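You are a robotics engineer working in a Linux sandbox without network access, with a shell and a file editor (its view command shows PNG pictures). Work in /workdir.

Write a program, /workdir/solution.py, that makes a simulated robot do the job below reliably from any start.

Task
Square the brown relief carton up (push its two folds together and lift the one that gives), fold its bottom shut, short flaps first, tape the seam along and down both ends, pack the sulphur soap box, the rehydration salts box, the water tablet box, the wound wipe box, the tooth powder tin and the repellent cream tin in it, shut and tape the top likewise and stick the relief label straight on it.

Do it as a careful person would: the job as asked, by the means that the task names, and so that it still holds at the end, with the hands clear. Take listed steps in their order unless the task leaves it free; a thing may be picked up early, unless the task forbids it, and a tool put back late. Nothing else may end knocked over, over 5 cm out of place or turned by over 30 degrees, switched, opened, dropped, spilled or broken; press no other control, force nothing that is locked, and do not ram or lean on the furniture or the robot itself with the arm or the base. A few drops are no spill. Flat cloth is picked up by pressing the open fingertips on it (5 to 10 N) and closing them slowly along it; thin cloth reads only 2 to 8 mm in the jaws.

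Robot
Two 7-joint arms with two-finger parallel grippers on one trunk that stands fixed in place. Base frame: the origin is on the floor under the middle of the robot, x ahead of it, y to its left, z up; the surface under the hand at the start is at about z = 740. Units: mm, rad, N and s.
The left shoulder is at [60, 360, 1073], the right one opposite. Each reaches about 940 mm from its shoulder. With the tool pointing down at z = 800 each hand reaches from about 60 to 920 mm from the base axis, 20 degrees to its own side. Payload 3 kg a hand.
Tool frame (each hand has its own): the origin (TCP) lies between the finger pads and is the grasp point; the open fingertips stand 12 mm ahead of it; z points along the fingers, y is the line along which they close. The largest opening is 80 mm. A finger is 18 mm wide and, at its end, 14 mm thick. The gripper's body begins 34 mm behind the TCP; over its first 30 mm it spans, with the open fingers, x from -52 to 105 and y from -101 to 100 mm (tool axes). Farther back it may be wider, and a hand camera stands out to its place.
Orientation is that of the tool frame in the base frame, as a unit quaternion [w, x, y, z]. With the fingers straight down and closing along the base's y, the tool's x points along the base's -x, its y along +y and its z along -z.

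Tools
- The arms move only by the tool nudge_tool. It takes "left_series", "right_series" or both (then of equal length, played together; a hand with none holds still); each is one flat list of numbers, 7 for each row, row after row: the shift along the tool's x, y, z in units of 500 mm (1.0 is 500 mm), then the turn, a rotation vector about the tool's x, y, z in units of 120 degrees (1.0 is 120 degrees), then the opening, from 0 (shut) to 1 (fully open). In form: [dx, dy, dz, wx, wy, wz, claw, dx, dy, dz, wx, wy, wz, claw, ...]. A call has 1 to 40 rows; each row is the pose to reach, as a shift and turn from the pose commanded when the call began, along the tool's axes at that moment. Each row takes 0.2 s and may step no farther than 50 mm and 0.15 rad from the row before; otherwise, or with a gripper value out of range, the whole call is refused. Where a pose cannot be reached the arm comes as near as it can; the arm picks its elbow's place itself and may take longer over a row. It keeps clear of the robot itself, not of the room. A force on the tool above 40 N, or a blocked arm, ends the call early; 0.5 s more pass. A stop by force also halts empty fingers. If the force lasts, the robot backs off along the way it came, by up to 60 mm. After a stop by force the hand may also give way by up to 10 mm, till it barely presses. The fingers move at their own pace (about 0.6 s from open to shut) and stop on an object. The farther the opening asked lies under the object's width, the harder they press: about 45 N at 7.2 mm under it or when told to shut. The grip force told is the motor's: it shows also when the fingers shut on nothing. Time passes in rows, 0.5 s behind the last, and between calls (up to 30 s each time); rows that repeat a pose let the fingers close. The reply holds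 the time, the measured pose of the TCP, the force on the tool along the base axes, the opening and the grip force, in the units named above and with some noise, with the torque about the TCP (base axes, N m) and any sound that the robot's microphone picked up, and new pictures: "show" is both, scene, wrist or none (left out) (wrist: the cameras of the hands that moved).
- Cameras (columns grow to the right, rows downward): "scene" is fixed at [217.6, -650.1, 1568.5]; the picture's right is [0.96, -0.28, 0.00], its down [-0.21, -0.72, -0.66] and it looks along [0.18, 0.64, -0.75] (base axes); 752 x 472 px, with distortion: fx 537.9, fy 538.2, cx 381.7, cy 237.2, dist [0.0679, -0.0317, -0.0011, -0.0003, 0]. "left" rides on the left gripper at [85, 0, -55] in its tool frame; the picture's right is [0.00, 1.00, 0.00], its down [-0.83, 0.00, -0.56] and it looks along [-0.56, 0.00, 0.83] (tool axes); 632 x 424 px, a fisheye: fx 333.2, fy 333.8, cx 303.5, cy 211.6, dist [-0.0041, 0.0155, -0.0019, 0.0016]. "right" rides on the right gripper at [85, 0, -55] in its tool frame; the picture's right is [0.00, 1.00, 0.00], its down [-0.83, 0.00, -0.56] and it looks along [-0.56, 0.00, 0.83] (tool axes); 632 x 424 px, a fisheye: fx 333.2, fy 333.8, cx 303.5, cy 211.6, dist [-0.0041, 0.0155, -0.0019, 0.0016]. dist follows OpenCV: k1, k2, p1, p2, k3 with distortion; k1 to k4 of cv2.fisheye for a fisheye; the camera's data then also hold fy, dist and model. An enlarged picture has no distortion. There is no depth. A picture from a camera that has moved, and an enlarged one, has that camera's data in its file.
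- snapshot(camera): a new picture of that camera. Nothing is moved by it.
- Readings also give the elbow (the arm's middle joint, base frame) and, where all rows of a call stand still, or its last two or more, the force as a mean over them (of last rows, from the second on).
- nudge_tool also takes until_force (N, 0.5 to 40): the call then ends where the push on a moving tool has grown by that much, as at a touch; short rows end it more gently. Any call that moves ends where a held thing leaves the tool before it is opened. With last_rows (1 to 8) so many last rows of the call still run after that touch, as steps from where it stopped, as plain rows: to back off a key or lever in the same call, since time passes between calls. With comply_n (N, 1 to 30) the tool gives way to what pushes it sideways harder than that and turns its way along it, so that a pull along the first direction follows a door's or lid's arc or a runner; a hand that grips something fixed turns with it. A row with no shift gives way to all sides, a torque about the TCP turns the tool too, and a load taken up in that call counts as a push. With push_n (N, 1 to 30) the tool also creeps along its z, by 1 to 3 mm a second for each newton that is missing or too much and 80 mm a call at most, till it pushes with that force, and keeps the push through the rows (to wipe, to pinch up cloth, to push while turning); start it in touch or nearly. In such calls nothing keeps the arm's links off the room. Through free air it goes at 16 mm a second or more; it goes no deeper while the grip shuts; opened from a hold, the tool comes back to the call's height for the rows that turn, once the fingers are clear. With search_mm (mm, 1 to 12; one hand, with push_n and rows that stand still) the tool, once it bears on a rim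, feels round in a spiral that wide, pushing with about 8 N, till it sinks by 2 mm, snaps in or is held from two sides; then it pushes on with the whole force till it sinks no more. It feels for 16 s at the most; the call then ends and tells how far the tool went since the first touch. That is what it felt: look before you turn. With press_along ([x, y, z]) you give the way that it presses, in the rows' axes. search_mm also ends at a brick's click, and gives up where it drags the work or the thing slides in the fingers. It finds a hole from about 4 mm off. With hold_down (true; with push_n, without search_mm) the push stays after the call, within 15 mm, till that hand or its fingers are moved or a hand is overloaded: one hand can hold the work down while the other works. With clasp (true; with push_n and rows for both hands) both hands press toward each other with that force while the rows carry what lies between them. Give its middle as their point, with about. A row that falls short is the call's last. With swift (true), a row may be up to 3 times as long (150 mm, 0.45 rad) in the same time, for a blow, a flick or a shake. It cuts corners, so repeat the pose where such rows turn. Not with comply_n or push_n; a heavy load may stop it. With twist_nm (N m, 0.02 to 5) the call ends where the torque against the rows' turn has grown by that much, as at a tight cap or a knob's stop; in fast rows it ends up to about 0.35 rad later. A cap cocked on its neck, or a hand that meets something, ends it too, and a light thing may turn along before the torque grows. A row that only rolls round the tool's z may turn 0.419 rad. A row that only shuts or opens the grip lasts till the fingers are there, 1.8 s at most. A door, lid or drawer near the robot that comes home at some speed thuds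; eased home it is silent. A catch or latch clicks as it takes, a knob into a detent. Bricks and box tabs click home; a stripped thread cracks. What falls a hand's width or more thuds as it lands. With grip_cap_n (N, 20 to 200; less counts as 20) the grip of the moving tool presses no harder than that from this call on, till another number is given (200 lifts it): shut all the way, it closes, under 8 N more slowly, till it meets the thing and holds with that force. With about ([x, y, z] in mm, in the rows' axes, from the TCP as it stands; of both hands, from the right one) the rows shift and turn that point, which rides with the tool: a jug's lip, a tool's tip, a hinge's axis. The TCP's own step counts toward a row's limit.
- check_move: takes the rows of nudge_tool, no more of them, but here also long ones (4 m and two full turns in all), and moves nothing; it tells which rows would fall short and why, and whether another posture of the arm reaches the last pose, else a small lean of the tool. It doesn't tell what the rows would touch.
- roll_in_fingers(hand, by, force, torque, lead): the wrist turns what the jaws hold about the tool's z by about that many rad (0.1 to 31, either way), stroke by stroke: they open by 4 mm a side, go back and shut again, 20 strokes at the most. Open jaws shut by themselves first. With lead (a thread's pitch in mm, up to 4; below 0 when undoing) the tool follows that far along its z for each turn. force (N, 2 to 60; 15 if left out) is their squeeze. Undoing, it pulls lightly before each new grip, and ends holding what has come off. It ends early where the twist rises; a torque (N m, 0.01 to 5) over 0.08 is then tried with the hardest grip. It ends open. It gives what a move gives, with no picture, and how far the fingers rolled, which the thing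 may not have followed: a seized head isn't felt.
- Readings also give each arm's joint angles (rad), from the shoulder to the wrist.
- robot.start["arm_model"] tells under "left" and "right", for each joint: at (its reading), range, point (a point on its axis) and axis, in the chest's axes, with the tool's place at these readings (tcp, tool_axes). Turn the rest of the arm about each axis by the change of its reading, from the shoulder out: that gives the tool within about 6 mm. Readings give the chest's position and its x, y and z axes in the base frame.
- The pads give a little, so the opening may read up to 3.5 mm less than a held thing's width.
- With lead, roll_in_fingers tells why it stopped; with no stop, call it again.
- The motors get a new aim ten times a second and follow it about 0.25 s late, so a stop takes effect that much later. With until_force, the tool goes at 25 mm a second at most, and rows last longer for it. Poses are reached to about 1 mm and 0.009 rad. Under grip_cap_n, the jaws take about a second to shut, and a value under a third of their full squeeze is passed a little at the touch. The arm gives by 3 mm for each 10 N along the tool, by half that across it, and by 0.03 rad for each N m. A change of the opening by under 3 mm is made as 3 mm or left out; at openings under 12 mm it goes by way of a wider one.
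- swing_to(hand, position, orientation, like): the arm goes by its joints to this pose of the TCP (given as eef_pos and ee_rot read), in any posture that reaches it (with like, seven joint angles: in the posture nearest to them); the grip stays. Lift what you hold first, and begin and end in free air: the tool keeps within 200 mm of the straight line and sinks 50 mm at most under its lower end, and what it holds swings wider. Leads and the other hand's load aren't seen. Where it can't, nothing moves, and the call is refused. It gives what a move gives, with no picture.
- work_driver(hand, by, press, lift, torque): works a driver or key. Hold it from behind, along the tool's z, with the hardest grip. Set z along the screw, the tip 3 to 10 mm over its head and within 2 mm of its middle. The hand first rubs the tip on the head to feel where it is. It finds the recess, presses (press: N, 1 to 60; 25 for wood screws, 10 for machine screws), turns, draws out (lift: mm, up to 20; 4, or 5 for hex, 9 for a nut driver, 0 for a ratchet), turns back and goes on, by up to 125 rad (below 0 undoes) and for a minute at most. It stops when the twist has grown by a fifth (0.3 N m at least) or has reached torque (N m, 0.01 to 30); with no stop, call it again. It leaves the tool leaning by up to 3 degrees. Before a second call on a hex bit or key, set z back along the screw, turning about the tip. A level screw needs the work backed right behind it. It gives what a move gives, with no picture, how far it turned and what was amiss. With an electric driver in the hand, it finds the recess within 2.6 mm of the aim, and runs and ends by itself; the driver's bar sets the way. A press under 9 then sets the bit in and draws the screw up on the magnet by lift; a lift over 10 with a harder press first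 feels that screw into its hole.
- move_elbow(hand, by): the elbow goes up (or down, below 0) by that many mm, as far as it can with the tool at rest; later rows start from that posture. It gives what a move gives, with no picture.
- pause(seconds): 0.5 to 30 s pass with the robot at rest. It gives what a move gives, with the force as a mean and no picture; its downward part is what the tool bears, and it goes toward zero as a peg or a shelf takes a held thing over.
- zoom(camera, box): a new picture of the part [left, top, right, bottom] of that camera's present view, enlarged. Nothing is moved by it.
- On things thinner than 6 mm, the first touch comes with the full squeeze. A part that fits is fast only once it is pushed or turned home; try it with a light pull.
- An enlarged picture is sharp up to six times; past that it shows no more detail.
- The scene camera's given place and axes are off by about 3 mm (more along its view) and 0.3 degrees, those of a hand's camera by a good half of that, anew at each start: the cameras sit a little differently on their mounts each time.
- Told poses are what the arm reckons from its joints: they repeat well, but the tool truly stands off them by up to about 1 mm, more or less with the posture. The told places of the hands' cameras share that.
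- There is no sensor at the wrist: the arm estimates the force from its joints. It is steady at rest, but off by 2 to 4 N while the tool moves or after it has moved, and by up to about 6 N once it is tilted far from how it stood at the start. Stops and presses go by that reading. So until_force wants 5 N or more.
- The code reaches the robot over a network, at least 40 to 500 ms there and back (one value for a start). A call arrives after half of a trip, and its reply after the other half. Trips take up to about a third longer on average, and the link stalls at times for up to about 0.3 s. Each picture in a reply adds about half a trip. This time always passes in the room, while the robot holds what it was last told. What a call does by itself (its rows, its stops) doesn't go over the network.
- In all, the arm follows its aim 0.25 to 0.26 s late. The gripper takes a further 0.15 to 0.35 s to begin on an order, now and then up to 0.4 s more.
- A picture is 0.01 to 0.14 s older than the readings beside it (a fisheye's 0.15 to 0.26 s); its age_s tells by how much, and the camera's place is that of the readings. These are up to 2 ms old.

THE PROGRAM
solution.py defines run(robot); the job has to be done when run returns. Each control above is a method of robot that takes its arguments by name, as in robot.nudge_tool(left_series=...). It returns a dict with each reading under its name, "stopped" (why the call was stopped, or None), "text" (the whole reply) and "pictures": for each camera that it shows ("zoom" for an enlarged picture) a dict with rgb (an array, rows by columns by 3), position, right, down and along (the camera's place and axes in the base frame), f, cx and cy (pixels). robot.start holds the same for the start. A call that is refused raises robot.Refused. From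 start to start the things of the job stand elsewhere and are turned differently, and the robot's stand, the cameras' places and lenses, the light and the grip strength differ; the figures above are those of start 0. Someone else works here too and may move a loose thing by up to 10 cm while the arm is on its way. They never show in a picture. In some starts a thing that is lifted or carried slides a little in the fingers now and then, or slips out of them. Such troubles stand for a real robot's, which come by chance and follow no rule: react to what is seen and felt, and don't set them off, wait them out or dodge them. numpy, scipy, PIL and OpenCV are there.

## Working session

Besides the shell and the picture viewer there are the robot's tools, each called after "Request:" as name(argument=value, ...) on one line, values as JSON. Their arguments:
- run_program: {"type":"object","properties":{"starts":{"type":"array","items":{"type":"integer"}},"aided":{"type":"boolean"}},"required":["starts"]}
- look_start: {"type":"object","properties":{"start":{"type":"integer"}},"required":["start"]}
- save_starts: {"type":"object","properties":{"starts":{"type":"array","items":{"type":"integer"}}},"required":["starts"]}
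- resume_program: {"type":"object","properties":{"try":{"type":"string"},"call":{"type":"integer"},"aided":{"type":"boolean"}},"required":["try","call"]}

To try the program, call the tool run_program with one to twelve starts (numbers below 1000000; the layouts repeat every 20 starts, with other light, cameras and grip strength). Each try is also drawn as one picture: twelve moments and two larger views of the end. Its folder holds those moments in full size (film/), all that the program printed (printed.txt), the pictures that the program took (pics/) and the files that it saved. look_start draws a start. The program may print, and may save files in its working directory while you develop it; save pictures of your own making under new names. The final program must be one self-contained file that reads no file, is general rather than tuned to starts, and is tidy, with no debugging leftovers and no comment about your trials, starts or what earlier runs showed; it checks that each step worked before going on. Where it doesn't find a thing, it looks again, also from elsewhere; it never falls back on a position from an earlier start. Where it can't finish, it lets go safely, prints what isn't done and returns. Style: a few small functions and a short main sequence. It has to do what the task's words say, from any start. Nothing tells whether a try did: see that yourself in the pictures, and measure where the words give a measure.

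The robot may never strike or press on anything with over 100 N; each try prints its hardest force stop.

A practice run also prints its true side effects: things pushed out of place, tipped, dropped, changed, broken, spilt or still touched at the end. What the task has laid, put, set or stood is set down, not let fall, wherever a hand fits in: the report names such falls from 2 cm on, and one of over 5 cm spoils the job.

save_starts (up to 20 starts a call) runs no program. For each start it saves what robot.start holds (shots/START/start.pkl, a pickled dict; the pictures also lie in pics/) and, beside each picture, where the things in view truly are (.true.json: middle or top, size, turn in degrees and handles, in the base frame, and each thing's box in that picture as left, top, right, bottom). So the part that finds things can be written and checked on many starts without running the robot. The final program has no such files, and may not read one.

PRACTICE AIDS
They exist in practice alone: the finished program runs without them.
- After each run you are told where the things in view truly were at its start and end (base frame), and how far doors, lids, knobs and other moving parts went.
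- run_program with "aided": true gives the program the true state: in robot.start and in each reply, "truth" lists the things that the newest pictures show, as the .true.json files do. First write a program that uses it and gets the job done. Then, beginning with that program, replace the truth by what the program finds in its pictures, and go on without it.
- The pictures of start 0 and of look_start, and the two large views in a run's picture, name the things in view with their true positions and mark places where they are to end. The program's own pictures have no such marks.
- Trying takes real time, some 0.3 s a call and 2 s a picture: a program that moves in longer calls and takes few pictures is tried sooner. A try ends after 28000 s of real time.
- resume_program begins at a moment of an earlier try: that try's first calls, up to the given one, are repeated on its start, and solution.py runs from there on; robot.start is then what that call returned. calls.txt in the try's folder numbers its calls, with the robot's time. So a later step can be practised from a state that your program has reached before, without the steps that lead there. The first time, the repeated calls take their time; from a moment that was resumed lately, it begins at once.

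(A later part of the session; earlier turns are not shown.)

```bash
cd /workdir; cat p/e_tape.py
```

```text
# ---------------------------------------------------------------- taping

ROLLER = vec(139, -52, 30)                  # in the gun's frame: nose, roll side, up
GUN_GRIP = vec(-45, -19.5, 30), rot(Y, -18) @ down(0)
SET_DOWN = (28, 0, 0), (72, 3, 42), (54, 20, -92), (50, 3, -40)     # height, pitch and roll, by quarter turns


def gun_grip(gun, up=0, opening=None):
    return gun(*GUN_GRIP[0]) + up * Z, gun.R @ GUN_GRIP[1], opening


def take_gun(arms, bench):
    """Grips the gun by its handle; the place where it first lay is its home."""
    for _ in range(4):
        gun = locate_gun(arms, bench)
        arms.travel("right", gun_grip(gun, 70, 60))
        seen = find_gun(arms.look("right"), near(gun, 150))
        if not seen or not alike(seen, gun, 9, 4):
            continue
        arms.go(right=gun_grip(gun, 45))
        if not arms.go(right=gun_grip(gun), step=5, until_force=12) and 19 < arms.grip("right") < 27:
            bench.gun_home = bench.gun_home or gun
            return
        arms.open("right", 60)
    raise Trouble("the tape gun could not be picked up")


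def handle_grip(gun, fallen):
    """Pose of the hand that has gripped the gun's handle from above as it had fallen."""
    R = rot(X, -90 * round(fallen.roll / 90)) @ rot(Y, np.clip(-fallen.pitch, -20, 20)) @ down(0)
    return gun(*vec(-108, -27.5, 0) - 3 * R[:, 2]), gun.R @ R, None


def drag_gun(arms, gun, to, blocks):
    """Slides a gun that leaves the hand no room toward a place, with the fingertips on its roll."""
    top = disc(gun, 52, (-25, 28))[:, 2].max() - TABLE
    pose = max((Place(*gun.o[:2], yaw).tips((0, 0, top + 8), down(0), 30) for yaw in range(0, 360, 15)),
               key=lambda pose: ease("right", pose, blocks))
    arms.travel("right", lifted(pose, 30))
    arms.go(right=pose, step=8)
    arms.press("right", 8)
    by = 150 * vec(*unit(to.o[:2] - gun.o[:2]), 0)
    arms.press("right", 8, [arms.shifted("right", by)], step=8)
    return Place(*(gun.o + by)[:2], 0)


def turn_gun(arms, gun, pose, to):
    """Picks the gun up and sets it down leaning, so that it settles a quarter turn nearer to lying flat."""
    arms.travel("right", lifted(pose, 70))
    arms.go(right=pose, step=5, until_force=10)
    if arms.grip("right") > 18:
        quarters = round(gun.roll / 90) % 4
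        arms.go(right=arms.shifted("right", 50 * Z), step=10)
        arms.travel("right", handle_grip(Place(*to.o[:2], to.yaw, 140, 0, 90 * quarters), gun))
        pose = handle_grip(Place(*to.o[:2], to.yaw, *SET_DOWN[quarters]), gun)
        arms.go(right=lifted(pose, 40), step=15)
        arms.go(right=pose, step=3, until_force=7)
    arms.open("right", 60)
    arms.go(right=arms.shifted("right", -60 * arms.aim["right"][1][:, 2]), step=10)
    return Place(*arms.aim["right"][0][:2], 0)


def tend_gun(arms, bench, gun):
    """Brings a fallen gun a step nearer to lying flat and free; gives where it has gone, or None if it needs no more."""
    clear = Place(570, bench.right + 220, -45)
    blocks = [(Place(bench.back + dx, bench.label.o[1] - 340, 0), (200, 520, h)) for dx, h in ((40, 80), (70, 270))]
    blocks += [(Place(bench.front, bench.right - 170, 0), (2000, 200, 999))]
    blocks += [(bench.box, (2 * LONG, 2 * WIDE, bench.crease))] if bench.box else []
    at, R, _ = pose = handle_grip(gun, gun)
    turn = twist("right", pose)
    pose = at, rot(Z, np.clip(turn, -150, 150) - turn) @ R, 75
    if room(hand_points(pose), blocks) < 5 or not 300 < reach("right", at) < 780:
        return drag_gun(arms, gun, clear, blocks)
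    if gun.R[2, 2] < 0.95 or gun.z > 48 or abs(turn) > 100:
        return turn_gun(arms, gun, pose, clear)


def recover_gun(arms, bench):
    """Finds a gun that has fallen and brings it to lie flat where it can be gripped."""
    take_over(arms, "right")
    seam = [block(bench.box, (-LONG - 9, LONG + 9), (-40, 40), (0, bench.crease + 6))] if bench.box else []
    places = [bench.gun, Place(570, bench.right + 220, 0), bench.spot]
    for _ in range(14):
        pics = list(survey(arms, "right", places[0]))
        gun = find_fallen(pics, lambda p: bench.holds(p) & near(places[0], 380)(p), seam)
        if not gun or not near(places[0], 120)(gun.o):
            places = [Place(*gun.o[:2], 0), *places] if gun else places[1:] + places[:1]
            continue
        try:
            places.insert(0, tend_gun(arms, bench, gun))
        except Trouble as trouble:
            print("Trying again:", trouble)
            RETRY(trouble)
            withdraw(arms)
        if not places[0]:
            return Place(*gun(-34, -8, 0)[:2], wrap(gun.yaw))
    raise Trouble("the tape gun fell and could not be laid flat again")


def locate_gun(arms, bench):
    try:
        bench.gun = search(arms, "right", bench.gun, find_gun)
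    except Trouble:
        bench.gun = recover_gun(arms, bench)
    return bench.gun


def lay_gun(arms, bench, to, height):
    """The last part goes by touch, as the gun may have slid in the fingers."""
    arms.go(right=[gun_grip(to, height), gun_grip(to, 45)], step=30)
    arms.go(right=gun_grip(to, 1), step=5, until_force=8)
    arms.open("right", 60)
    bench.gun = to


def use_gun(arms, bench, to, work=None):
    """Takes the gun up, works with it and lays it down at a place, unless it slips out on the way."""
    take_gun(arms, bench)
    try:
        arms.go(right=gun_grip(bench.gun, 45), step=10)
        if work:
            work()
        lay_gun(arms, bench, to, 120 if work else 45)
    except Slipped:
        arms.open("right", 60)
        bench.gun = Place(*arms.aim["right"][0][:2], 0)
        bench.gun = recover_gun(arms, bench)
    except Trouble as trouble:
        print("The work with the tape gun was broken off:", trouble)
        RETRY(trouble)
        arms.go(left=arms.raised("left", 350), slack=ANY)
        arms.go(right=arms.shifted("right", vec(-20, -20, 90)), step=20, slack=ANY)
        lay_gun(arms, bench, to, 200)
    arms.go(right=arms.raised("right", 180))


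def move_gun(arms, bench, to):
    for _ in range(5):
        if alike(locate_gun(arms, bench), to, 25, 12):
            return
        use_gun(arms, bench, to)
    raise Trouble("the tape gun could not be put in its place")


def roller_at(box, out, x, z, tilt, wind=0, y=0):
    """Hand pose that puts the roller over the seam; the handle leans by tilt toward -x.

    The handle gives in the fingers: the wrist is wound on to press the roller against an end wall,
    and the gun then stands farther out."""
    nose, side = vec(sin(tilt), 0, -cos(tilt)), vec(cos(tilt), 0, sin(tilt))
    R = box.R @ np.column_stack([nose, side, np.cross(nose, side)])
    return box(x, y, z) + R @ (GUN_GRIP[0] - ROLLER - out * X), R @ GUN_GRIP[1] @ rot(Z, wind), None


def hold(arms, box, at, R, opening):
    """The left fingertips come down on the carton's top and stay pressing."""
    arms.go(left=box.tips(at + Z * 5, R, opening), step=15)
    arms.hold_down("left", 14)


def flatten(arms, box, top):
    """The right hand pushes both long flaps down; the left one takes over, leaning clear of the tape's way."""
    R, S = rot(Y, 20) @ down(180), rot(Z, -52) @ rot(Y, -30) @ down(0)
    arms.swing("left", box.tips((-64, 170, top + 100), S), [.5, .1, .5, 2.3, -.7, .5, 1.3])
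    arms.go(right=[box.tips((80, -60, top + 170), R, 80), box.tips((80, 0, top + 90), R)],
            left=box.tips((-64, 160, top + 60), S, 70))
    arms.go(right=box.tips((80, 0, top + 3), R), step=12)
    arms.go(left=[box.tips((-64, 90, top + 30), S), box.tips((-64, 0, top + 25), S)])
    hold(arms, box, vec(-64, 0, top + 2), S, 70)
    arms.go(right=[box.tips((90, 0, top + 50), R), box.tips((90, -120, top + 150), R)])


def stroke(arms, box, top):
    """Rolls the tape up the far end, along the seam and down the near end, and cuts it."""
    def move(*way, step=6):
        arms.go(right=[roller_at(box, out, x, top + z, *rest) for x, z, *rest in way], step=step)

    def roll(*xs):
        arms.press("right", 8, [roller_at(box, out, x, top + 11, 3) for x in xs], step=8)
        REP(arms,box)
        check(arms.width("right") < arms.held["right"] + 2, "the roller caught on the carton")
        return (arms.aim["right"][0] - roller_at(box, 0, xs[-1], top + 11, 3)[0])[2]

    out, wind = 0, 260 / arms.now["right_grip_force"]
    arms.go(right=arms.raised("right", 260))
    arms.swing("right", roller_at(box, 0, -30, top + 70, 0, y=-190), [-.8, .7, .6, 1.3, .6, 2.1, 1])
    move((100, 50, 0, 0, -60), (138, 30, 0), (138, -48, 0), step=30)
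    move((126, -48, 0), *[(126, z, 0, wind) for z in (-48, -48, -10, -10)])
    REP(arms,box)
    out = 0.35 * wind
    move((124, -10, 0), (124, 2, 0), (119, 12, 0), (110, 17, 0), (99, 16, 2), (95, 13, 3))
    REP(arms,box)
    out = roll(*[95] * 6, 50)
    arms.go(left=[arms.shifted("left", 30 * Z), arms.shifted("left", box.R @ vec(35, 170, 100))])
    out = roll(-60)
    R = rot(X, -20) @ down(-90)
    arms.go(left=[box.tips((85, 150, top + 70), R, 30), box.tips((80, 30, top + 40), R)])
    hold(arms, box, vec(80, 30, top + 3), R, 30)
    out = roll(-104)
    short('  z',round(out,1),round(wind,1),arms.now["right_grip_force"])
    move(*[(-104, 15, tilt) for tilt in range(2, 63, 5)], step=20)
    move((-113, 15, 62), (-125, 13, 62), (-133, 3, 62), (-133, -11, 62), (-124, -11, 62))
    REP(arms,box)
    move(*[(-124, z, 62, -wind) for z in (-11, -11, -46, -46)])
    REP(arms,box)
    for tilt in (58, 52, 47, 43, 40, 37, 34, 31, 27):
        askew = 2.6 * (arms.width("right") - arms.held["right"])
        move(*[(-117, -40, tilt, -askew)] * 2, step=12)
        REP(arms,box)
        if tilt < 45 and arms.last_heard("snap"):
            break
    move((-145, -40, 42), (-155, 30, 20), step=15)
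    arms.go(left=[box.tips((80, 40, top + 50), R), box.tips((60, 200, top + 120), R)])
    move((-150, 30, 10, 0, -190), (-170, 90 - top, 0, 0, -260), step=40)


def tape_seen(pics, box, top):
    """The share of the far end, the seam and the near end on which the tape's redder colour shows."""
    def taped(pic, points):
        hue, saturation, _ = sample(pic, box.points([points + y * Y for y in (-48, -45, -42, -9, -6, -3, 6, 9, 12, 45, 48, 51)]))
        red = (saturation * (1 - wrap(hue) / 60)).reshape(4, 3, -1).mean(1)
        return np.minimum(red[1], red[2]) > (red[0] + red[3]) / 2 + 0.04

    tail = [vec(0, 0, top - z) for z in range(10, 40, 3)]
    seam = np.array([(x, 0, top) for x in range(-100, 101, 5)])
    return (taped(pics[0], tail + LONG * X).mean(), (taped(pics[0], seam) | taped(pics[1], seam)).mean(),
            taped(pics[1], tail - LONG * X).mean())


def tape_shut(arms, bench):
    """Tapes the seam on top and lays the gun down, after the second seam where it lay at first."""
    top, gun_to = bench.crease + 3, bench.park if bench.crease == UPTURNED else bench.gun_home
    flatten(arms, bench.box, top)
    pics = [arms.look_from(right=pose)[0]
            for pose in (camera_pose(bench.box(0, 0, top), 130, 0, 340), view_pose(bench.box, "right"))]
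    find_box(arms, bench, (90, 90, 90, 90), pics=pics)
    box = bench.box
    use_gun(arms, bench, gun_to, lambda: stroke(arms, box.moved(0, 5), top))
    pics = look_round(arms, {h: camera_pose(box(s * 90, 0, top - 33), box.yaw - 50 - s * 88, 42, 400) for h, s in HANDS})
    find_box(arms, bench, (80, 90, 80, 90), pics=pics)
    check(min(tape_seen(pics, bench.box, top)) > 0.8, "the tape does not lie as it should")


def park_gun(arms, bench):
    move_gun(arms, bench, bench.park)


def return_gun(arms, bench):
    move_gun(arms, bench, bench.gun_home)
```

```bash
cd /workdir; cat p/c_things.py
```

```text
# ---------------------------------------------------------------- the things and their shapes

LONG, WIDE = 111.0, 97.0        # half the carton's outer length and width
FLAP = 95.0
RIM, UPTURNED = 94.0, 186.5     # height of the upper creases, upright and bottom up
FLOOR = 8.0
SPLAYED = -62, 0, -62, 0        # the flaps' angles during the packing
SEAM = 33                       # the seam's heading at which the right arm can tape it

GOODS = {"sulphur soap box": ("yellow", (78, 48, 28)), "rehydration salts box": ("orange", (72, 48, 32)),
         "water tablet box": ("blue", (70, 42, 24)), "wound wipe box": ("green", (66, 50, 30)),
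         "tooth powder tin": ("red", (46, 46, 34)), "repellent cream tin": ("purple", (50, 50, 28))}

# the tape gun's side plate and the middle of its handle, from the middle of the roll
PLATE = [(-79, 14, -28), (-79, -40, -28), (107, -72, -28), (116, -58, -28), (21, 18, -28)]
HANDLE = vec(-123.5, -27.5, 0)


def flat_shape(place):
    """The flat carton; its place is the middle of the long wall that lies underneath."""
    return [block(place, (-141, 141), (-301, 111), (0, 12))]


def tube_shape(place, corner):
    """The opened carton on that wall, with the angle that the next wall makes with the bench."""
    return [place.points([(x, y - s * cos(corner), 1 + s * sin(corner))
                          for x in (-141, 141) for y in (-LONG, LONG) for s in (0, 2 * WIDE - 1)])]


def box_shape(crease):
    """The standing carton with its shear and the angles of the left, near, right and far flap."""
    def shape(place, shear, *flaps):
        solids = [block(Place(0, 0, 0), (-LONG, LONG), (-WIDE, WIDE), (0, crease))]
        for side, phi in zip((0, 90, 180, 270), np.clip(flaps, -120, 90)):
            a, b = (WIDE, LONG) if side % 180 else (LONG, WIDE)
            solids.append(Place(0, 0, side).points([(x, b - s * sin(phi), crease + s * cos(phi) + 2)
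                                                    for x in (3 - a, a - 3) for s in (0, FLAP - 2)]))
        return [place.points(c - TABLE * Z + np.outer(c[:, 1], X) * sin(shear)) for c in solids]
    return shape


def gun_shape(place):
    """The red parts of the tape gun: handle and hub."""
    return [block(place, (-153, -26), (-32, -7), (17, 42)), disc(place.moved(34, 8), 37, (56,))]


def gun_parts(gun, view):
    """Masks of the red and the brown that a gun shows in a view; its frame is at the middle of the roll."""
    side = gun.local(view.eye)[2]
    hub = view.cover([disc(gun, 37, (np.copysign(25, side),))]) * (abs(side) > 25)
    red = hub | view.cover([block(gun, (-187, -60), (-38.5, -16.5), (-17, 17))])
    clear = 1 - view.cover([gun.points(PLATE)]) * (side < -28)
    tape = gun.points([(x, y, z) for x, y in ((40, 33), (115, -52)) for z in (-24, 24)])
    return red * clear, view.cover([disc(gun, 52, (-25, 25)), tape]) * (1 - red) * clear


def label_shape(z):
    return lambda place: [block(place, (-55, 55), (-45.5, 45.5), (z,))]


def good_shape(size, base=0):
    """A box, an upright tin or a tin on its side, at a height above the bench."""
    def shape(place, z=base):
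        z = max(z, 0)
        if l == w:
            return [disc(place, l / 2, (z, z + h))]
        if l == h:
            return [place.points([(l / 2 * cos(t), y, z + h / 2 * (1 + sin(t)))
                                  for t in range(0, 360, 20) for y in (-w / 2, w / 2)])]
        return [block(place, (-l / 2, l / 2), (-w / 2, w / 2), (z, z + h))]

    l, w, h = size
    return shape


def near(place, radius):
    return lambda points: np.linalg.norm((points - place.o)[..., :2], axis=-1) < radius


def alike(a, b, distance, turn):
    return near(a, distance)(b.o) and abs(wrap(a.yaw - b.yaw)) < turn


def find_flat(pics, allowed):
    middle = seek(pics, 5, lambda view: spread(view.has("card"), 280), allowed)
    guesses = [(*Place(*middle, yaw)(0, 95, 0)[:2], yaw) for yaw in range(-60, 61, 15)]
    found = fit(pics, "card", flat_shape, guesses, (20, 20, 8))
    return found.match > 0.85 and found.place


def find_gun(pics, allowed):
    hub = seek(pics, 56, lambda view: spread(view.has("red"), 70), allowed)
    guesses = [(*Place(*hub, yaw)(-34, -8, 0)[:2], yaw) for yaw in range(-180, 180, 10)]
    found = fit(pics, "red", gun_shape, guesses, (8, 8, 5))
    return found.match > 0.75 and found.place


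def misfit(views, scores, v):
    gun = Place(*v)
    sunk = max(0, TABLE - 5 - gun.points(PLATE)[:, 2].min())
    return 100 * sunk - sum(cv2.sumElems(score * mask)[0] for view, both in zip(views, scores)
                            for score, mask in zip(both, gun_parts(gun, view)))


def same_handle(gun):
    """Other poses of the gun that have the handle in the same place."""
    for way, roll in product((1, -1), range(0, 360, 90)):
        yaw, pitch = gun.yaw + 90 * (1 - way), way * gun.pitch
        x, y, z = gun(*HANDLE) - Place(0, 0, yaw, 0, pitch, roll)(*HANDLE)
        yield x, y, yaw, z, pitch, roll


def find_fallen(pics, allowed, seam):
    """The frame of a gun that lies any way up, and perhaps on something else; tape on the seam is not its roll."""
    def heat(view):
        return spread(view.has("roll") & (view.cover(seam) == 0) | view.has("red"), 100) * np.sqrt(spread(view.has("red"), 280))

    def best_of(starts):
        return min((descend(loss, [start], (15, 15, 8, 15, 10, 20)) for start in starts), key=loss)

    middles = [vec(*seek(pics, z + 20, heat, allowed), z) for z in (30, 55, 130, 220)]
    views = [View(pic, middles[2] + TABLE * Z, 330, 300) for pic in pics]
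    sharp = [(2 * view.score("red"), (view.score("roll") + np.float32(view.has("card")) / 4) * (1 - view.cover(seam)))
             for view in views]
    soft = [[cv2.GaussianBlur(np.maximum(score, 0), (0, 0), 3) - 0.3 for score in both] for both in sharp]
    loss = partial(misfit, views, sharp)
    best = best_of(min(((x + off * sin(yaw), y - off * cos(yaw), yaw, z, pitch, roll) for x, y, z in middles
                        for yaw in range(0, 360, 12) for off in (-20, 0, 20)), key=partial(misfit, views, soft))
                   for roll, pitch in ((0, 0), (90, -7), (135, 0), (180, 0), (225, 0), (270, -22), (270, 35)))
    best = best_of([best, *same_handle(Place(*best))])
    DBG.append((views,best,-loss(best)/len(views)/views[0].scale**2))
    return -loss(best) > 300 * len(views) and Place(*best)


def find_label(pics, allowed):
    """The white label on top of its black feeder."""
    middle = seek(pics, 75, lambda view: spread(view.has("white"), 90) * spread(view.has("black"), 150), allowed)
    label, _, match, _ = fit(pics, "white", label_shape(75), [(*middle, yaw) for yaw in range(-40, 41, 10)], (8, 8, 5))
    return match > 0.7 and label


def seek_good(pics, z, colour, allowed):
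    return seek(pics, z, lambda view: spread(view.has(colour) + 0.2 * view.has("white"), 48), allowed)


def find_good(pics, allowed, colour, size, z=0):
    """The place and size of one of the goods that lies a known way up."""
    middle = seek_good(pics, z + size[2], colour, allowed)
    found = fit(pics, colour, good_shape(size, z), [(*middle, yaw) for yaw in range(0, 180, 15)], (6, 6, 10), True)
    return found.match > 0.38 and (Place(*found.place.o[:2], found.place.yaw, z), size)


def find_stray(pics, allowed, colour, size):
    """The same for one that may lie any way up, and on something else."""
    l, w, h = size
    middles = {z: seek_good(pics, z + h, colour, allowed) for z in (0, 30, 75)}
    guesses = [(*middle, yaw, z) for z, middle in middles.items() for yaw in range(0, 180, 15)]
    found, size = max(((fit(pics, colour, good_shape(size), guesses, (6, 6, 10, 8), True), size)
                       for size in {(l, w, h), (l, h, w), (w, h, l)}), key=lambda option: option[0].area)
    return found.match > 0.38 and (Place(*found.place.o[:2], found.place.yaw, found.rest[0] * (found.rest[0] > 7)), size)


def survey(arms, hand, place):
    """Pictures of a place, from one side after another."""
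    for turn, tilts, distance in ((0, (5, 30), 400), (-50, (18, 30), 450), (45, (18, 30), 500)):
        tilt = np.interp(reach(hand, place.o), (350, 700), tilts)
        arms.travel(hand, camera_pose(place.o, azimuth(hand, place.o) + turn, tilt, distance), ANY)
        yield arms.look(hand)[0]


def search(arms, hand, place, find, *what):
    for pic in survey(arms, hand, place):
        found = find([pic], near(place, 220), *what)
        if found:
            return found
    raise Trouble("a thing was nowhere to be seen")


def view_pose(box, hand):
    return camera_pose(box(0, 0, 110), -55 if hand == "left" else 90, 38, 520)


def look_round(arms, poses):
    """Pictures from a high pose of each hand; an arm that has tied itself up gets its elbow back on top."""
    arms.go(slack=ANY, **{h: [arms.raised(h, 350), poses[h]] for h in SIDE})
    for h in "right", "left":
        if abs(arms.now[h + "_joint angles"][2]) > 0.6 or gap(arms.aim[h], poses[h]) > 14:
            arms.travel(h, poses[h], ANY)
    return arms.look(*SIDE)


def carton_views(arms, box):
    return look_round(arms, {h: view_pose(box, h) for h in SIDE})


def find_tube(arms, flat):
    """The place of the opened carton while it lies on its wall, and the angle at its corner."""
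    guesses = [(*flat(dx, dy, 0)[:2], flat.yaw, 85) for dx in (-50, 0, 50) for dy in range(-160, 41, 20)]
    tube, (corner,), match, _ = fit(carton_views(arms, flat.moved(0, -70)), "card", tube_shape, guesses, (15, 15, 5, 8))
    check(match > 0.85, "the opened carton does not lie as it should")
    return tube, corner


def find_box(arms, bench, flaps, box=None, pics=None):
    """Measures the place of the standing carton and the angles of its flaps, beginning with those expected."""
    box = box or bench.box
    guesses = [(*box(dx, dy, 0)[:2], box.yaw + turn, 0, *flaps)
               for dx in (-50, 0, 50) for dy in (-50, 0, 50) for turn in range(-30, 31, 15)]
    found = fit(pics or carton_views(arms, box), "card", box_shape(bench.crease), guesses, (15, 15, 6, 4, 15, 15, 15, 15))
    check(found.match > 0.7, "the carton does not stand as it should")
    bench.box, bench.flaps = found.place, found.rest[1:]


# ---------------------------------------------------------------- the bench

def hand_points(pose):
    """Points on the underside of a hand."""
    p, R, opening = pose
    fingers = [(x, s * (opening / 2 + t), z) for x in (-9, 9) for s in (-1, 1)
               for z, t in ((12, 0), (12, 14), (-10, 18), (-34, 26))]
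    body = [(x, y, -34) for x in (-31, 31) for y in np.linspace(-101, 101, 9)]
    camera = [(x, y, z) for x, z in ((65, -34), (105, -34), (-52, -44)) for y in (-25, 25)]
    return p + np.array(fingers + body + camera) @ R.T


def wrist_points(hand, pose):
    """Points round the wrist, which stands out toward the shoulder."""
    p, R, _ = pose
    ring = np.array([(120 * cos(t), 120 * sin(t), -147) for t in range(0, 360, 20)])
    return p - 88 * vec(*unit(p[:2] - SHOULDER[hand]), 0) + ring @ R.T


def open_carton(place):
    """The blocks that the carton takes with its flaps."""
    return [(place, (226, 360, 145)), (place, (226, 200, 190))]


def room(points, blocks):
    """Least distance of the points from blocks (place, size) that stand on the bench."""
    return min(((abs(place.local(points)) - vec(*size) * [.5, .5, 1]).max(1)).min() for place, size in blocks)


class Bench:
    """Where everything was last seen, and the places chosen to work at."""

    def __init__(self, arms):
        self.gun_home = self.box = self.crease = self.flaps = None
        self.packed, self.failed = [], []
        pics = calibrate(arms, {"left": vec(430, 160, TABLE), "right": vec(430, -490, TABLE)})
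        self.find_edges(pics)
        pics += arms.look_from(left=camera_pose(vec(self.front + 300, self.left - 150, TABLE), 0, 24, 560),
                               right=camera_pose(vec(self.front + 300, self.left - 720, TABLE), 0, 24, 560))
        self.find_things(arms, pics[::2], pics[1::2])
        self.choose_places(pics[1::2])

    def find_edges(self, pics):
        views = plan(pics)
        blue = cv2.erode(np.uint8(sum(view.has("bench") for view in views) > 0), np.ones((5, 5))) > 0
        low, high = np.percentile(views[0].points[blue], (0.2, 99.8), axis=0)
        self.front, self.right, self.left = low[0] - 6, low[1] - 6, high[1] + 6

    def holds(self, points):
        x, y = points[..., 0], points[..., 1]
        return (x > self.front + 10) & (x < self.front + 480) & (y > self.right) & (y < self.left)

    def find_things(self, arms, left, right):
        def beside(low, high):
            return lambda p: self.holds(p) & (self.flat.local(p)[..., 1] > low) & (self.flat.local(p)[..., 1] < high)

        middle = Place(self.front + 200, (self.left + self.right) / 2, 0)
        self.flat = find_flat(left + right, self.holds) or search(arms, "right", middle, find_flat)
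        self.gun = find_gun(right, beside(-900, -300)) or search(arms, "right", self.flat.moved(0, -420), find_gun)
        self.label = find_label(left, beside(115, 450)) or search(arms, "left", self.flat.moved(90, 200), find_label)
        self.feeder = [(self.label.moved(28), (120, 118, 76)), (self.label, (110, 91, 76))]
        self.goods = {name: find_good(left, lambda p: beside(115, 900)(p) & ~near(self.label, 70)(p), *look)
                      or search(arms, "left", self.label.moved(-60, 150), find_good, *look)
                      for name, look in GOODS.items()}

    def blocks(self, but=None):
        return self.feeder + [good for name, good in self.goods.items() if name != but]

    def taken(self):
        """The room that the carton takes, flat, while it is opened and standing."""
        return [(place.moved(0, -95), (290, 480, 30)) for place in (self.flat, self.opening)] + [
            *open_carton(self.spot), (Place(*self.spot.o[:2], 0), (300, 300, 30))]

    def choose_places(self, pics):
        self.opening = Place(max(self.front + 115, 390), self.label.o[1] - 170, 0)
        while room(np.vstack([hand_points(self.opening.tips((0, 133, 1), down(-90), 45)),
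                              block(self.opening, (-141, 141), (110,), (0,))]), self.blocks()) < 15:
            self.opening = self.opening.moved(0, -5)
        leaflet = np.vstack([v.points[cv2.erode(np.uint8(v.seen & (v.sat < 0.2) & (v.val > 70)), np.ones((4, 4))) > 0]
                             for v in plan(pics)] + [vec(999, self.label.o[1] - 170, 0)])
        self.back = leaflet[(leaflet[:, 0] > self.front + 330) & (abs(leaflet[:, 1] - self.label.o[1] + 170) < 60), 0].min()
        self.spot = max((Place(self.front + dx, self.label.o[1] - dy, SEAM)
                         for dx in range(110, 290, 10) for dy in range(150, 380, 10)), key=self.worth)
        self.park = Place(self.front + 200, max(min(self.opening.o[1] - 510, self.spot.o[1] - 480), self.right + 75), 0)

    def worth(self, box):
        """How well a place suits the work on the standing carton."""
        feeder = np.vstack([block(p, (-l / 2, l / 2), (-w / 2, w / 2), (0,)) for p, (l, w, _) in self.feeder])
        tail = box(-380, 0, 0)
        margins = (770 - reach("left", box.o), reach("right", box.o) - 380, 705 - reach("right", box(106, -207, 0)),
                   reach("right", tail) - 100, reach("right", tail - vec(53, 53, 0)) - 95, tail[0] - 90,
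                   room(feeder, [(box, (250, 390, 99)), (box.moved(190), (140, 110, 99))]),
                   room(hand_points(gun_grip(self.gun, 0, 60)), [(box, (2 * LONG, 2 * WIDE, RIM))]),
                   self.back - 195 - box.o[0], box.o[0] - self.front - 120, box.o[1] - self.right - 555)
        goods = room(np.array([place.o for place, _ in self.goods.values()]), [(box, (226, 366, 99))])
        return 3 * min(*margins, 0) + min(*margins, 30) + min(goods, 70) / 2
```

```bash
cd /workdir; cat p/d_carton.py
```

```text
# ---------------------------------------------------------------- setting the carton up

def drag_flat(arms, bench, to):
    """Slides the flat carton under two fingertips to where both hands have room."""
    for _ in range(4):
        flat = bench.flat = search(arms, "right", bench.flat.moved(0, -95), find_flat)
        if alike(flat, to, 14, 4):
            return flat
        a, b = flat(0, -95, 0), to(0, -95, 0)
        way = [Place(*(a + t * (b - a))[:2], flat.yaw * (1 - t * t)).tips((0, 0, 8), down(0), 80)
               for t in np.linspace(0, 1, 8)]
        arms.go(right=[lifted(way[0], 100), lifted(way[0], 12)])
        arms.press("right", 8, [STILL] * 12)
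        arms.press("right", 8, [lifted(pose, arms.aim["right"][0][2] - pose[0][2]) for pose in way], step=10)
        bench.flat = to
    raise Trouble("the flat carton would not slide")


def at_folds(flat, left, right, z):
    return {"left": (flat(0, left, z), flat.R @ down(-90), 45), "right": (flat(0, right, z), flat.R @ down(90), 45)}


def lifting(flat, angle):
    """The left hand stops one fold while the right one pushes the other up on its arc."""
    nip = np.interp(angle, (10, 20), (3.3, 0))
    right = at_folds(flat, 0, nip - 105.5 - 0.38 * angle - 190 * cos(angle), max(16, 7 + 190 * sin(angle)))["right"]
    return dict(at_folds(flat, 119 - nip, 0, 14.5), right=right)


def squeeze(arms, place):
    """The force with which the hands press toward each other along a place's y."""
    return (arms.force("left") - arms.force("right")) @ place.R[:, 1] / 2


def squeezing(flat, angle):
    """Both hands at the folds while the carton stands on the crease between them."""
    rise = np.degrees(np.arctan2(190 * sin(angle), 220 + 190 * cos(angle))) - 11
    lean, y = 0.3 * max(0, angle - 75), -110 - 0.35 * (angle - 30)
    left = vec(0, y + 220 * cos(rise) + 9 * cos(lean), 14 + 220 * sin(rise) - 9 * sin(lean))
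    right = vec(0, y - 190 * cos(angle - rise) - 9 * cos(lean / 2), 7 + 190 * sin(angle - rise) - 9 * sin(lean / 2))
    return {"left": (flat(*left), flat.R @ rot(X, -lean) @ down(-90), 45),
            "right": (flat(*right), flat.R @ rot(X, lean / 2) @ down(90), 45)}


def press_flat(arms, tube, corner):
    way = [tube.tips((0, -2 * WIDE * cos(a), 2 * WIDE * sin(a) + 6), down(0), 80) for a in np.linspace(corner, 2, 12)]
    arms.go(right=[lifted(way[0], 60), *way, lifted(way[-1], 100)], step=15)


def square_up(arms, bench):
    """Pushes the two folds together and on past square, so that the carton stays open."""
    flat = drag_flat(arms, bench, bench.opening)
    arms.both([at_folds(flat, 133, -323, z) for z in (220, 40)])
    arms.both([at_folds(flat, 133, -323, 16)], step=10)
    arms.both([lifting(flat, 2)], step=3)
    arms.both([lifting(flat, angle) for angle in range(4, 31, 2)])
    if squeeze(arms, flat) > 14:
        arms.both([lifting(flat, angle) for angle in range(28, 1, -2)] + [at_folds(flat, 133, -323, 16)])
        raise Trouble("the fold did not give")
    arms.both([squeezing(flat, angle) for angle in range(35, 124, 4)])
    arms.wait(30)
    arms.both([squeezing(flat, angle) for angle in range(118, 85, -4)])
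    arms.go(left=arms.shifted("left", vec(0, 60, 60)), right=arms.shifted("right", vec(0, -40, 60)))
    tube, corner = find_tube(arms, flat)
    if corner < 71:
        press_flat(arms, tube, corner)
        raise Trouble("the carton did not stay square")


def clasp(box, half, z, roll=0, steep=False):
    """The right fingertips lie flat on one wall and turn it; a left fingertip is its pivot."""
    pitch, side, drop = (35, 25, 5) if steep else (12, 30, 0)
    R = rot(Z, -side) @ rot(X, pitch - 90) @ down(90)
    lean = np.interp(z, (140, 195), (20, 0)) * (roll == -180)
    return {"left": box.tips(vec(0, half, z - drop) - R @ vec(9, -54, 0), R, 80),
            "right": box.tips((0, -half - 9 * sin(lean), z), rot(X, -lean) @ rot(Y, roll) @ rot(X, 90) @ down(-90), 60)}


def tumble(arms, box, to, half, heights, angle):
    """Lifts the carton between both hands and turns its near side up by the angle."""
    above = clasp(box, half + 70, 350, -angle)
    arms.swing("left", above["left"], [.5, .3, .3, 2.2, 2.3, .6, .4])
    arms.swing("right", above["right"], [.5, .4, -.7, 1.9, .9, 2, .4 - np.radians(angle)])
    arms.both([above, clasp(box, half + 30, heights[0], -angle)])
    arms.both([clasp(box, half - 6, heights[0], -angle)], step=5)
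    check(squeeze(arms, box) > 6, "the carton is not between the hands")
    low = heights[1] < 120
    arms.both([clasp(b, half - 6, 195, roll) for b, roll in ((box, -angle), (to, -angle * 0.75), (to, -angle / 2), (to, 0))]
              + [clasp(to, half - 6, max(120, heights[1] + 10), 0, steep) for steep in (False, low)], step=15)
    arms.both([clasp(to, half - 6, heights[1] - 2, 0, low)], step=5)
    arms.both([clasp(to, half + 20, heights[1], 0, low)], step=8)
    arms.both([clasp(to, half + 70, 350, 0, low)], slack=80)
    arms.swing("right", view_pose(to, "right"), [.3, -.5, -.4, 2.2, 0, 1.5, -1.6])
    arms.swing("left", view_pose(to, "left"), [.8, -.5, .1, 2.2, 0, 1.2, 0])


def stand_bottom_up(arms, bench):
    x, y, _ = bench.spot.o
    tube, corner = find_tube(arms, bench.flat)
    tumble(arms, tube.moved(0, -135 * cos(corner) / sin(corner)), Place(x + 39, y, 0), LONG, (135, 141), 90)
    bench.crease = UPTURNED
    find_box(arms, bench, (0, 0, 0, 0), Place(x, y, 90))


def tuck_short_flaps(arms, bench):
    """Folds the bottom's short flaps far in, so that they spring back no more than to level."""
    def pushing(phi, lean, reach=42, out=0):
        poses = {}
        for h, s in HANDS:
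            R = rot(X, -s * lean) @ down(0)
            at = vec(24, s * (LONG + 2 + out - reach * sin(phi)), UPTURNED + reach * cos(phi)) - s * 14 * R[:, 1]
            poses[h] = bench.box.moved(turn=-90).tips(at, R, 0)
        return poses

    way = [pushing(phi, np.interp(phi, (0, 66, 110, 125, 155), (75, 35, 35, 32, 14))) for phi in range(0, 156, 5)]
    arms.both([pushing(0, 40, 150, 60), pushing(0, 75, 42, 40)] + way[::3] + way[-1:])
    arms.wait(30)
    arms.both(way[:11:-3] + [pushing(30, 45, 60), pushing(0, 30, 150, 60)], slack=80)
    find_box(arms, bench, (0, 90, 0, 90))
    check(min(bench.flaps[1::2]) > 60, "the short flaps did not stay folded")


def steer(arms, bench):
    """Pinches the left flap and slides the carton to where it can be taped."""
    def pinching(t, up, opening):
        place = Place(*(box.o + t * (to.o - box.o))[:2], box.yaw + t * (to.yaw - box.yaw))
        return place(0, WIDE - 1, bench.crease + 75 + up), place.R @ down(0), opening

    box, to = bench.box, bench.spot
    arms.go(left=arms.shifted("left", vec(0, 100, 0)), right=pinching(0, 110, 60))
    arms.go(right=pinching(0, 0, 60), step=20)
    check(arms.grip("right") > 0.8, "the flap was not between the fingers")
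    arms.go(right=[pinching(t, 1, 0) for t in np.linspace(0, 1, 12)])
    arms.open("right", 60)
    arms.go(right=pinching(1, 80, 60))
    find_box(arms, bench, bench.flaps, to)
    check(alike(bench.box, to, 20, 8), "the carton did not follow the hand")


def on_flap(box, side, crease, phi, reach=58, lean=25, out=0, skew=0):
    """The fingertips on the outside of a flap that is folded in by phi; side 0 is the left wall."""
    R = rot(X, -lean)
    at = vec(0, (LONG if side % 180 else WIDE) + out - reach * sin(phi) + 3 * cos(phi),
             crease + reach * cos(phi) + 5 * sin(phi)) + np.clip(90 - phi - lean, -9, 9) * R[:, 1]
    return box.moved(turn=side).tips(at, rot(Y, skew) @ R @ down(-90), 0 if skew else 50)


def on_long_flaps(box, crease, *how):
    return {"left": on_flap(box, 0, crease, *how), "right": on_flap(box, 180, crease, *how)}


def crease_long_flaps(arms, bench):
    """Keeps the long flaps down till their creases have set and lets them go."""
    arms.wait(30)
    way = (70,), (45,), (30, 80), (0, 170, 10, 40)
    arms.both([on_long_flaps(bench.box, bench.crease, *how) for how in way], slack=80)
    find_box(arms, bench, (55, 90, 55, 90))
    check(min(bench.flaps[::2]) > 35, "the long flaps did not stay folded")


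def fold_long_flaps(arms, bench):
    arms.both([on_long_flaps(bench.box, UPTURNED, *how) for how in ((0, 170, 10, 40), (0, 62, 25, 30))])
    arms.both([on_long_flaps(bench.box, UPTURNED, phi) for phi in (*range(0, 91, 10), 93)])
    crease_long_flaps(arms, bench)


def turn_upright(arms, bench):
    """The carton is set down less askew, which keeps the right forearm off the leaflet."""
    to = Place(bench.spot.o[0] - 15, bench.spot.o[1], 10)
    tumble(arms, bench.box, to, WIDE, (117, 72), 180)
    bench.crease = RIM
    find_box(arms, bench, (0, 0, 0, 0), to)


def splay_long_flaps(arms, bench):
    """Bends the top's long flaps out of the hand's way."""
    def splaying(phi, up=0):
        return {h: bench.box.tips((0, s * (85 + 70 * sin(phi)), RIM + 2 + 70 * cos(phi) + up),
                                  rot(X, -s * np.interp(phi, (0, 60), (14, 8))) @ down(-s * 90), 50) for h, s in HANDS}

    arms.both([splaying(10, 150), splaying(-7, 50)])
    arms.both([splaying(phi) for phi in (-7, *range(0, 101, 10))], step=15)
    arms.wait(25)
    arms.both([splaying(70), splaying(40), splaying(40, 100)], slack=80)
    find_box(arms, bench, SPLAYED)
    check(max(bench.flaps[::2]) < -45, "the long flaps did not stay open")


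def fold_top(arms, bench):
    """Folds the short flaps, and holds them down while the long ones follow."""
    def on_short_flaps(phi, out=0, up=0):
        return {h: lifted(on_flap(box, -s * 90, RIM, phi, 60 - phi / 9, lean, out, -12), up)
                for (h, s), lean in zip(HANDS, (8, 0))}

    def fold(hand, side):
        outside = on_flap(box, side, RIM, -65, 85, out=20)
        arms.go(**{hand: [lifted(outside, 100), outside] + [
            on_flap(box, side, RIM, phi, np.interp(phi, (-65, 0), (85, 60)), np.interp(phi, (0, 40), (25, 38)))
            for phi in (-65, *range(-60, 20, 10), *range(20, 90, 4))]})

    box = bench.box
    arms.both([on_short_flaps(0, 15, 90), on_short_flaps(0, 15)] + [on_short_flaps(phi) for phi in (*range(0, 91, 10), 96)])
    arms.wait(15)
    arms.both([on_short_flaps(70), on_short_flaps(45), on_short_flaps(45, 20, 70)])
    R = rot(X, 10) @ down(90)
    arms.go(left=box.tips((0, 230, 260), down(-90)))
    arms.go(right=[box.tips((0, -45, 230), R, 80), box.tips((0, -45, 150), R)])
    arms.go(right=box.tips((0, -45, 85), R), step=8)
    arms.hold_down("right", 10, 10)
    fold("left", 0)
    arms.hold_down("left", 15, 15)
    arms.go(right=[box.tips((0, -55, 130), R), box.tips((0, -70, 220), R)])
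    fold("right", 180)
    arms.go(right=on_flap(box, 180, RIM, 92, 60, 38))
    crease_long_flaps(arms, bench)
```

```bash
cd /workdir; cat p/f_pack.py p/g_label.py
```

```text
# ---------------------------------------------------------------- packing

DEPTH = 14.0                    # how far the fingertips reach down a thing's sides
COLUMN = Place(*SHOULDER["left"], 0), (200, 200, 400)


def rest(arms, hand):
    arms.travel(hand, (vec(450, 540 * SIDE[hand], 1100), down(0), 80), ANY)


def hand_for(place):
    return "left" if reach("left", place.o) > 330 else "right"


def grasps(size, plain):
    """Ways to hold a thing, in its own frame. A plain one is upright, central and across its width."""
    is_round = size[0] == size[1]
    for turn in range(0, 360, 15 if is_round else 180 if plain else 90):
        along, across = size[:2] if turn % 180 == 0 else size[1::-1]
        shifts = (0,) if plain or is_round else (0, -along / 4, along / 4)
        leans = [(0, 0)] if plain else product((0, -12, 12, -25, 25), (0, -14, 14))
        for shift, (pitch, roll) in product(shifts, leans):
            if across < 73:
                yield (vec(shift * cos(turn), shift * sin(turn), size[2] - DEPTH + abs(roll) / 7),
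                       rot(Z, turn) @ rot(Y, pitch) @ rot(X, roll) @ down(0), min(80, across + 20))


def ease(hand, pose, blocks):
    """The room round a hand, less a little for a twisted wrist and for leaning."""
    points, turn = hand_points(pose), abs(twist(hand, pose))
    free = min(room(points, blocks + [COLUMN]), room(wrist_points(hand, pose), blocks), 4 * (points[:, 2].min() - TABLE), 16)
    wrist = pose[0] - 250 * pose[1][:, 2]
    cramped = turn > 150 or not 325 < reach(hand, wrist) < 790 or min(reach(h, wrist) for h in SIDE) < 190
    return free - 99 * cramped - turn / 60 - 8 * abs(pose[1][2, 1]) - abs(pose[1][2, 0])


def best_grasp(place, size, blocks, plain, failed=()):
    """The ease of the best grasp, and that grasp; poses like those that have failed come last."""
    def worth(pose):
        return ease(hand_for(place), pose, blocks) - 8 * sum(gap(pose, other) < 30 for other in failed)

    return max(((worth(place.tips(*grasp)), grasp) for grasp in grasps(size, plain)), key=lambda option: option[0])


def choose_grasp(place, size, blocks, failed):
    """A plain grasp where there is room for one, else the roomiest; and whether it is plain."""
    (free, plain), (most, other) = (best_grasp(place, size, blocks, plain, failed) for plain in (True, False))
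    return (plain, True) if free > min(4, most - 2) else (other, False)


def take_over(arms, hand):
    """Sends the other hand out of the way."""
    for other, _ in HANDS:
        if other != hand and abs(arms.aim[other][0][1]) < 520:
            rest(arms, other)
    return hand


def relocate(arms, bench, name, *places):
    """Looks all round for one of the goods that is not where it was."""
    for place in (*places, bench.goods[name][0], bench.spot, bench.label.moved(-60, 200)):
        pics = list(survey(arms, take_over(arms, hand_for(place)), place))
        found = find_stray(pics, lambda p: bench.holds(p) & near(place, 330)(p) & (p[..., 1] > bench.spot.o[1] - 230),
                           *GOODS[name])
        if found:
            bench.goods[name] = found
            return
    raise Trouble(f"the {name} is nowhere to be seen")


def grab(arms, bench, name, obstacles):
    """Looks for one of the goods and grips it; gives the hand, the grasp and whether that is plain."""
    blocks = bench.blocks(name) + obstacles
    for _ in range(6):
        was, size = bench.goods[name]
        hand = take_over(arms, hand_for(was))
        grasp, plain = choose_grasp(was, size, blocks, bench.failed)
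        arms.travel(hand, lifted(was.tips(*grasp), 90))
        found = find_good(arms.look(hand), near(was, 60), GOODS[name][0], size, was.z)
        if not found or not near(was, 20)(found[0].o):
            relocate(arms, bench, name)
            continue
        turn = 0 if size[0] == size[1] else wrap(found[0].yaw - was.yaw, 180)
        place = Place(*found[0].o[:2], was.yaw + turn, was.z)
        bench.goods[name], pose = (place, size), place.tips(*grasp)
        if room(hand_points(pose), blocks) < min(3, room(hand_points(was.tips(*grasp)), blocks) - 1):
            continue
        bench.failed.append(pose)
        arms.go(**{hand: [lifted(pose, 90), lifted(pose, DEPTH + 12)]})
        if not arms.go(**{hand: pose}, step=5, until_force=10) and arms.grip(hand, 20) > size[1] - 6:
            bench.failed.clear()
            return hand, grasp, plain
        arms.open(hand, pose[2])
    raise Trouble(f"the {name} could not be picked up")


def put_down(arms, hand, pose, above):
    """Carries the held thing over a pose, lowers it till it touches and lets go."""
    arms.travel(hand, lifted((*pose[:2], 0), above))
    arms.go(**{hand: lifted((*pose[:2], 0), -4)}, step=3, until_force=6)
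    arms.open(hand, pose[2])
    arms.go(**{hand: arms.raised(hand, 240)}, slack=80)


def free_place(bench, name, hand, grasp, blocks):
    """A place nearby where a thing can be set down as it is held and then gripped plainly."""
    def worth(to):
        free = min(ease(hand, to.tips(*grasp), blocks), room(good_shape(size)(to)[0], blocks + [COLUMN]),
                   best_grasp(to, size, blocks, True)[0])
        return min(free, 12) - np.linalg.norm(to.o - place.o) / 100

    place, size = bench.goods[name]
    spots = [Place(bench.front + dx, y, yaw) for dx in range(55, 380, 30)
             for y in np.arange(bench.left - 55, bench.label.o[1] - 60, -30) for yaw in range(0, 360, 45)]
    return max((to for to in spots if 340 < reach(hand, to.o) < 740 and room(to.o[None], blocks) > 40), key=worth)


def set_aside(arms, bench, name, hand, grasp, obstacles):
    """Puts the held thing down where the hand has room."""
    to = free_place(bench, name, hand, grasp, bench.blocks(name) + obstacles)
    put_down(arms, hand, to.tips(*grasp), 25)
    bench.goods[name] = to, bench.goods[name][1]


def recover(arms, bench, name, hand):
    """After a slip, finds where the thing has come to rest."""
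    below = Place(*arms.aim[hand][0][:2], 0)
    arms.open(hand, 80)
    relocate(arms, bench, name, below)


def in_the_way(bench, name):
    place, size = bench.goods[name]
    return (near(bench.spot, 200)(place.o) or room(place.o[None], bench.taken()) < 0
            or best_grasp(place, size, open_carton(bench.spot), True)[0] < 6)


def make_room(arms, bench):
    """Moves the goods that lie too near to where the carton is going to stand."""
    for name in [*GOODS] * 3:
        if in_the_way(bench, name):
            hand, grasp, _ = grab(arms, bench, name, [])
            try:
                set_aside(arms, bench, name, hand, grasp, bench.taken())
            except Slipped:
                recover(arms, bench, name, hand)


def rests_on(corner, size, packed):
    """The height above the bench at which a thing and the fingers come to rest in the carton."""
    points = block(corner, np.linspace(-0.5, 0.5, 5) * size[0], np.linspace(-0.5, 0.5, 5) * (size[1] + 30), (0,))
    return max([FLOOR] + [place.z + h for place, (l, w, h) in packed if room(points, [(place, (l, w, 999))]) < 0])


def stow(arms, bench, name, hand):
    """Sets the held thing down where it will lie lowest, in one of the three corners that the arm has room for."""
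    box, size = bench.box, bench.goods[name][1]
    _, width, height = size
    z, row, column = min((rests_on(box.moved(45 * row, 45 * column), size, bench.packed), row, column)
                         for row, column in ((-1, SIDE[hand]), (1, -1), (1, 1)))
    lean = np.interp(z + height, (32, 36, 38, 40, 64), (16, 15, 10, 8, 3))
    at = vec(row * 45, column * (45 - (height - DEPTH) * sin(lean)), FLOOR + height - DEPTH + width / 2 * sin(lean))
    R = rot(X, column * lean) @ down(0 if row > 0 else -180)
    put_down(arms, hand, box.tips(at, R, width + 10), z - FLOOR + 30)
    corner = box.moved(45 * row, 45 * column)
    bench.goods[name] = Place(*corner.o[:2], box.yaw, z), size
    if not find_good(arms.look(hand), near(corner, 50), GOODS[name][0], size, z):
        relocate(arms, bench, name)


def next_good(bench, obstacles):
    """The boxes come before the tins, and among them the one with the most room."""
    return max([name for name in bench.goods if "box" in name] or bench.goods,
               key=lambda name: best_grasp(*bench.goods[name], bench.blocks(name) + obstacles, True)[0])


def pack(arms, bench):
    for _ in range(24):
        if not bench.goods:
            return find_box(arms, bench, SPLAYED)
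        obstacles = open_carton(bench.box)
        name = next_good(bench, obstacles)
        hand, grasp, plain = grab(arms, bench, name, obstacles)
        try:
            if plain:
                stow(arms, bench, name, hand)
            else:
                set_aside(arms, bench, name, hand, grasp, obstacles)
        except Slipped:
            recover(arms, bench, name, hand)
            find_box(arms, bench, SPLAYED)
        if room(bench.goods[name][0].o[None], [(bench.box, (2 * LONG, 2 * WIDE, RIM))]) < 0:
            bench.packed.append(bench.goods.pop(name))
    raise Trouble("the goods could not all be packed")
# ---------------------------------------------------------------- labelling

TOP = RIM + 2.5


def pinch(label, x, z, pitch, opening=None):
    """Left hand pose at the label's near end, one finger above it and one below."""
    return label.tips((x, 0, z), rot(Y, pitch - 90) @ down(-90), opening)


def turn_shut_carton(arms, bench):
    """A fingertip on each long wall turns the carton to the heading at which the left arm can label it."""
    def pushers(turn, gap, z):
        b = box.moved(turn=turn)
        return {h: b.tips((s * 75, s * (WIDE + 9 + gap), z), rot(X, -s * 10) @ down(-s * 90), 0) for h, s in HANDS}

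    box = bench.box
    by = SEAM - 55 - box.yaw
    arms.both([pushers(0, 25, 220), pushers(0, 12, 68)])
    bench.box = box.moved(turn=by / 2)
    arms.both([pushers(turn, 0, 68) for turn in np.linspace(0, by, 15)], step=10)
    arms.both([pushers(by, 12, 68), pushers(by, 25, 220)], slack=80)
    find_box(arms, bench, (90, 90, 90, 90), box.moved(turn=by))
    check(alike(bench.box, box.moved(turn=by), 50, 12), "the carton did not turn")


def take_label(arms, label):
    label = search(arms, "left", label, find_label)
    arms.swing("left", pinch(label, -90, 220, 40), [.3, .3, .6, 2.4, -2, .8, .8])
    arms.go(left=[pinch(label, -80, 150, 40, 44), pinch(label, -60, 84, 40)])
    arms.go(left=pinch(label, -38, 84, 40), step=8)
    arms.go(left=pinch(label, -38, 90, 40, 20), step=8)
    arms.open("left", 12)
    arms.grip("left")
    arms.go(left=[pinch(label, -35, 105, 40), pinch(label, -25, 135, 40), pinch(label, -25, 190, 40)], step=6)
    check(share(arms.look("left")[0], "white", block(label, (-10, 40), (-25, 25), (75,))) < 0.4, "the label stayed on its feeder")


def lay_label(arms, label):
    """Lays the label's far end down, holds it there and lets the rest follow."""
    R = rot(Y, 28) @ down(180)
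    arms.go(left=pinch(label, -6, TOP + 130, 42), right=label.tips((60, -300, 280), down(180), 50))
    arms.go(left=pinch(label, -6, TOP + 85, 42))
    arms.go(left=[pinch(label, x, TOP + z, 42) for x, z in ((-6, 72), (-20, 52), (-31, 28))], step=4)
    arms.go(right=[label.tips((70, -60, TOP + 130), R), label.tips((40, 0, TOP + 30), R)])
    arms.go(right=label.tips((38, 0, TOP + 8), R), step=8)
    arms.hold_down("right", 8)
    arms.open("left", 20)
    arms.go(left=pinch(label, -60, TOP + 42, 42), step=3)
    arms.go(left=[pinch(label, -110, TOP + 110, 42), pinch(label.moved(0, 200), -60, TOP + 200, 42)], slack=80)
    for x in (40, 15, -15, -42):
        arms.go(right=[arms.shifted("right", 15 * Z), label.tips((x, 0, TOP + 15), down(180), 44),
                       label.tips((x, 0, TOP + 3), down(180))], step=15)
        arms.press("right", 10)


def stick_label(arms, bench):
    goal = bench.box.moved(0, 46)
    take_label(arms, bench.label)
    lay_label(arms, goal)
    label, _, match, _ = fit(carton_views(arms, bench.box), "white", label_shape(TOP), [(*goal.o[:2], goal.yaw)], (10, 10, 6))
    check(match > 0.7 and alike(label, goal, 25, 6), "the label is not straight on the carton")
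```

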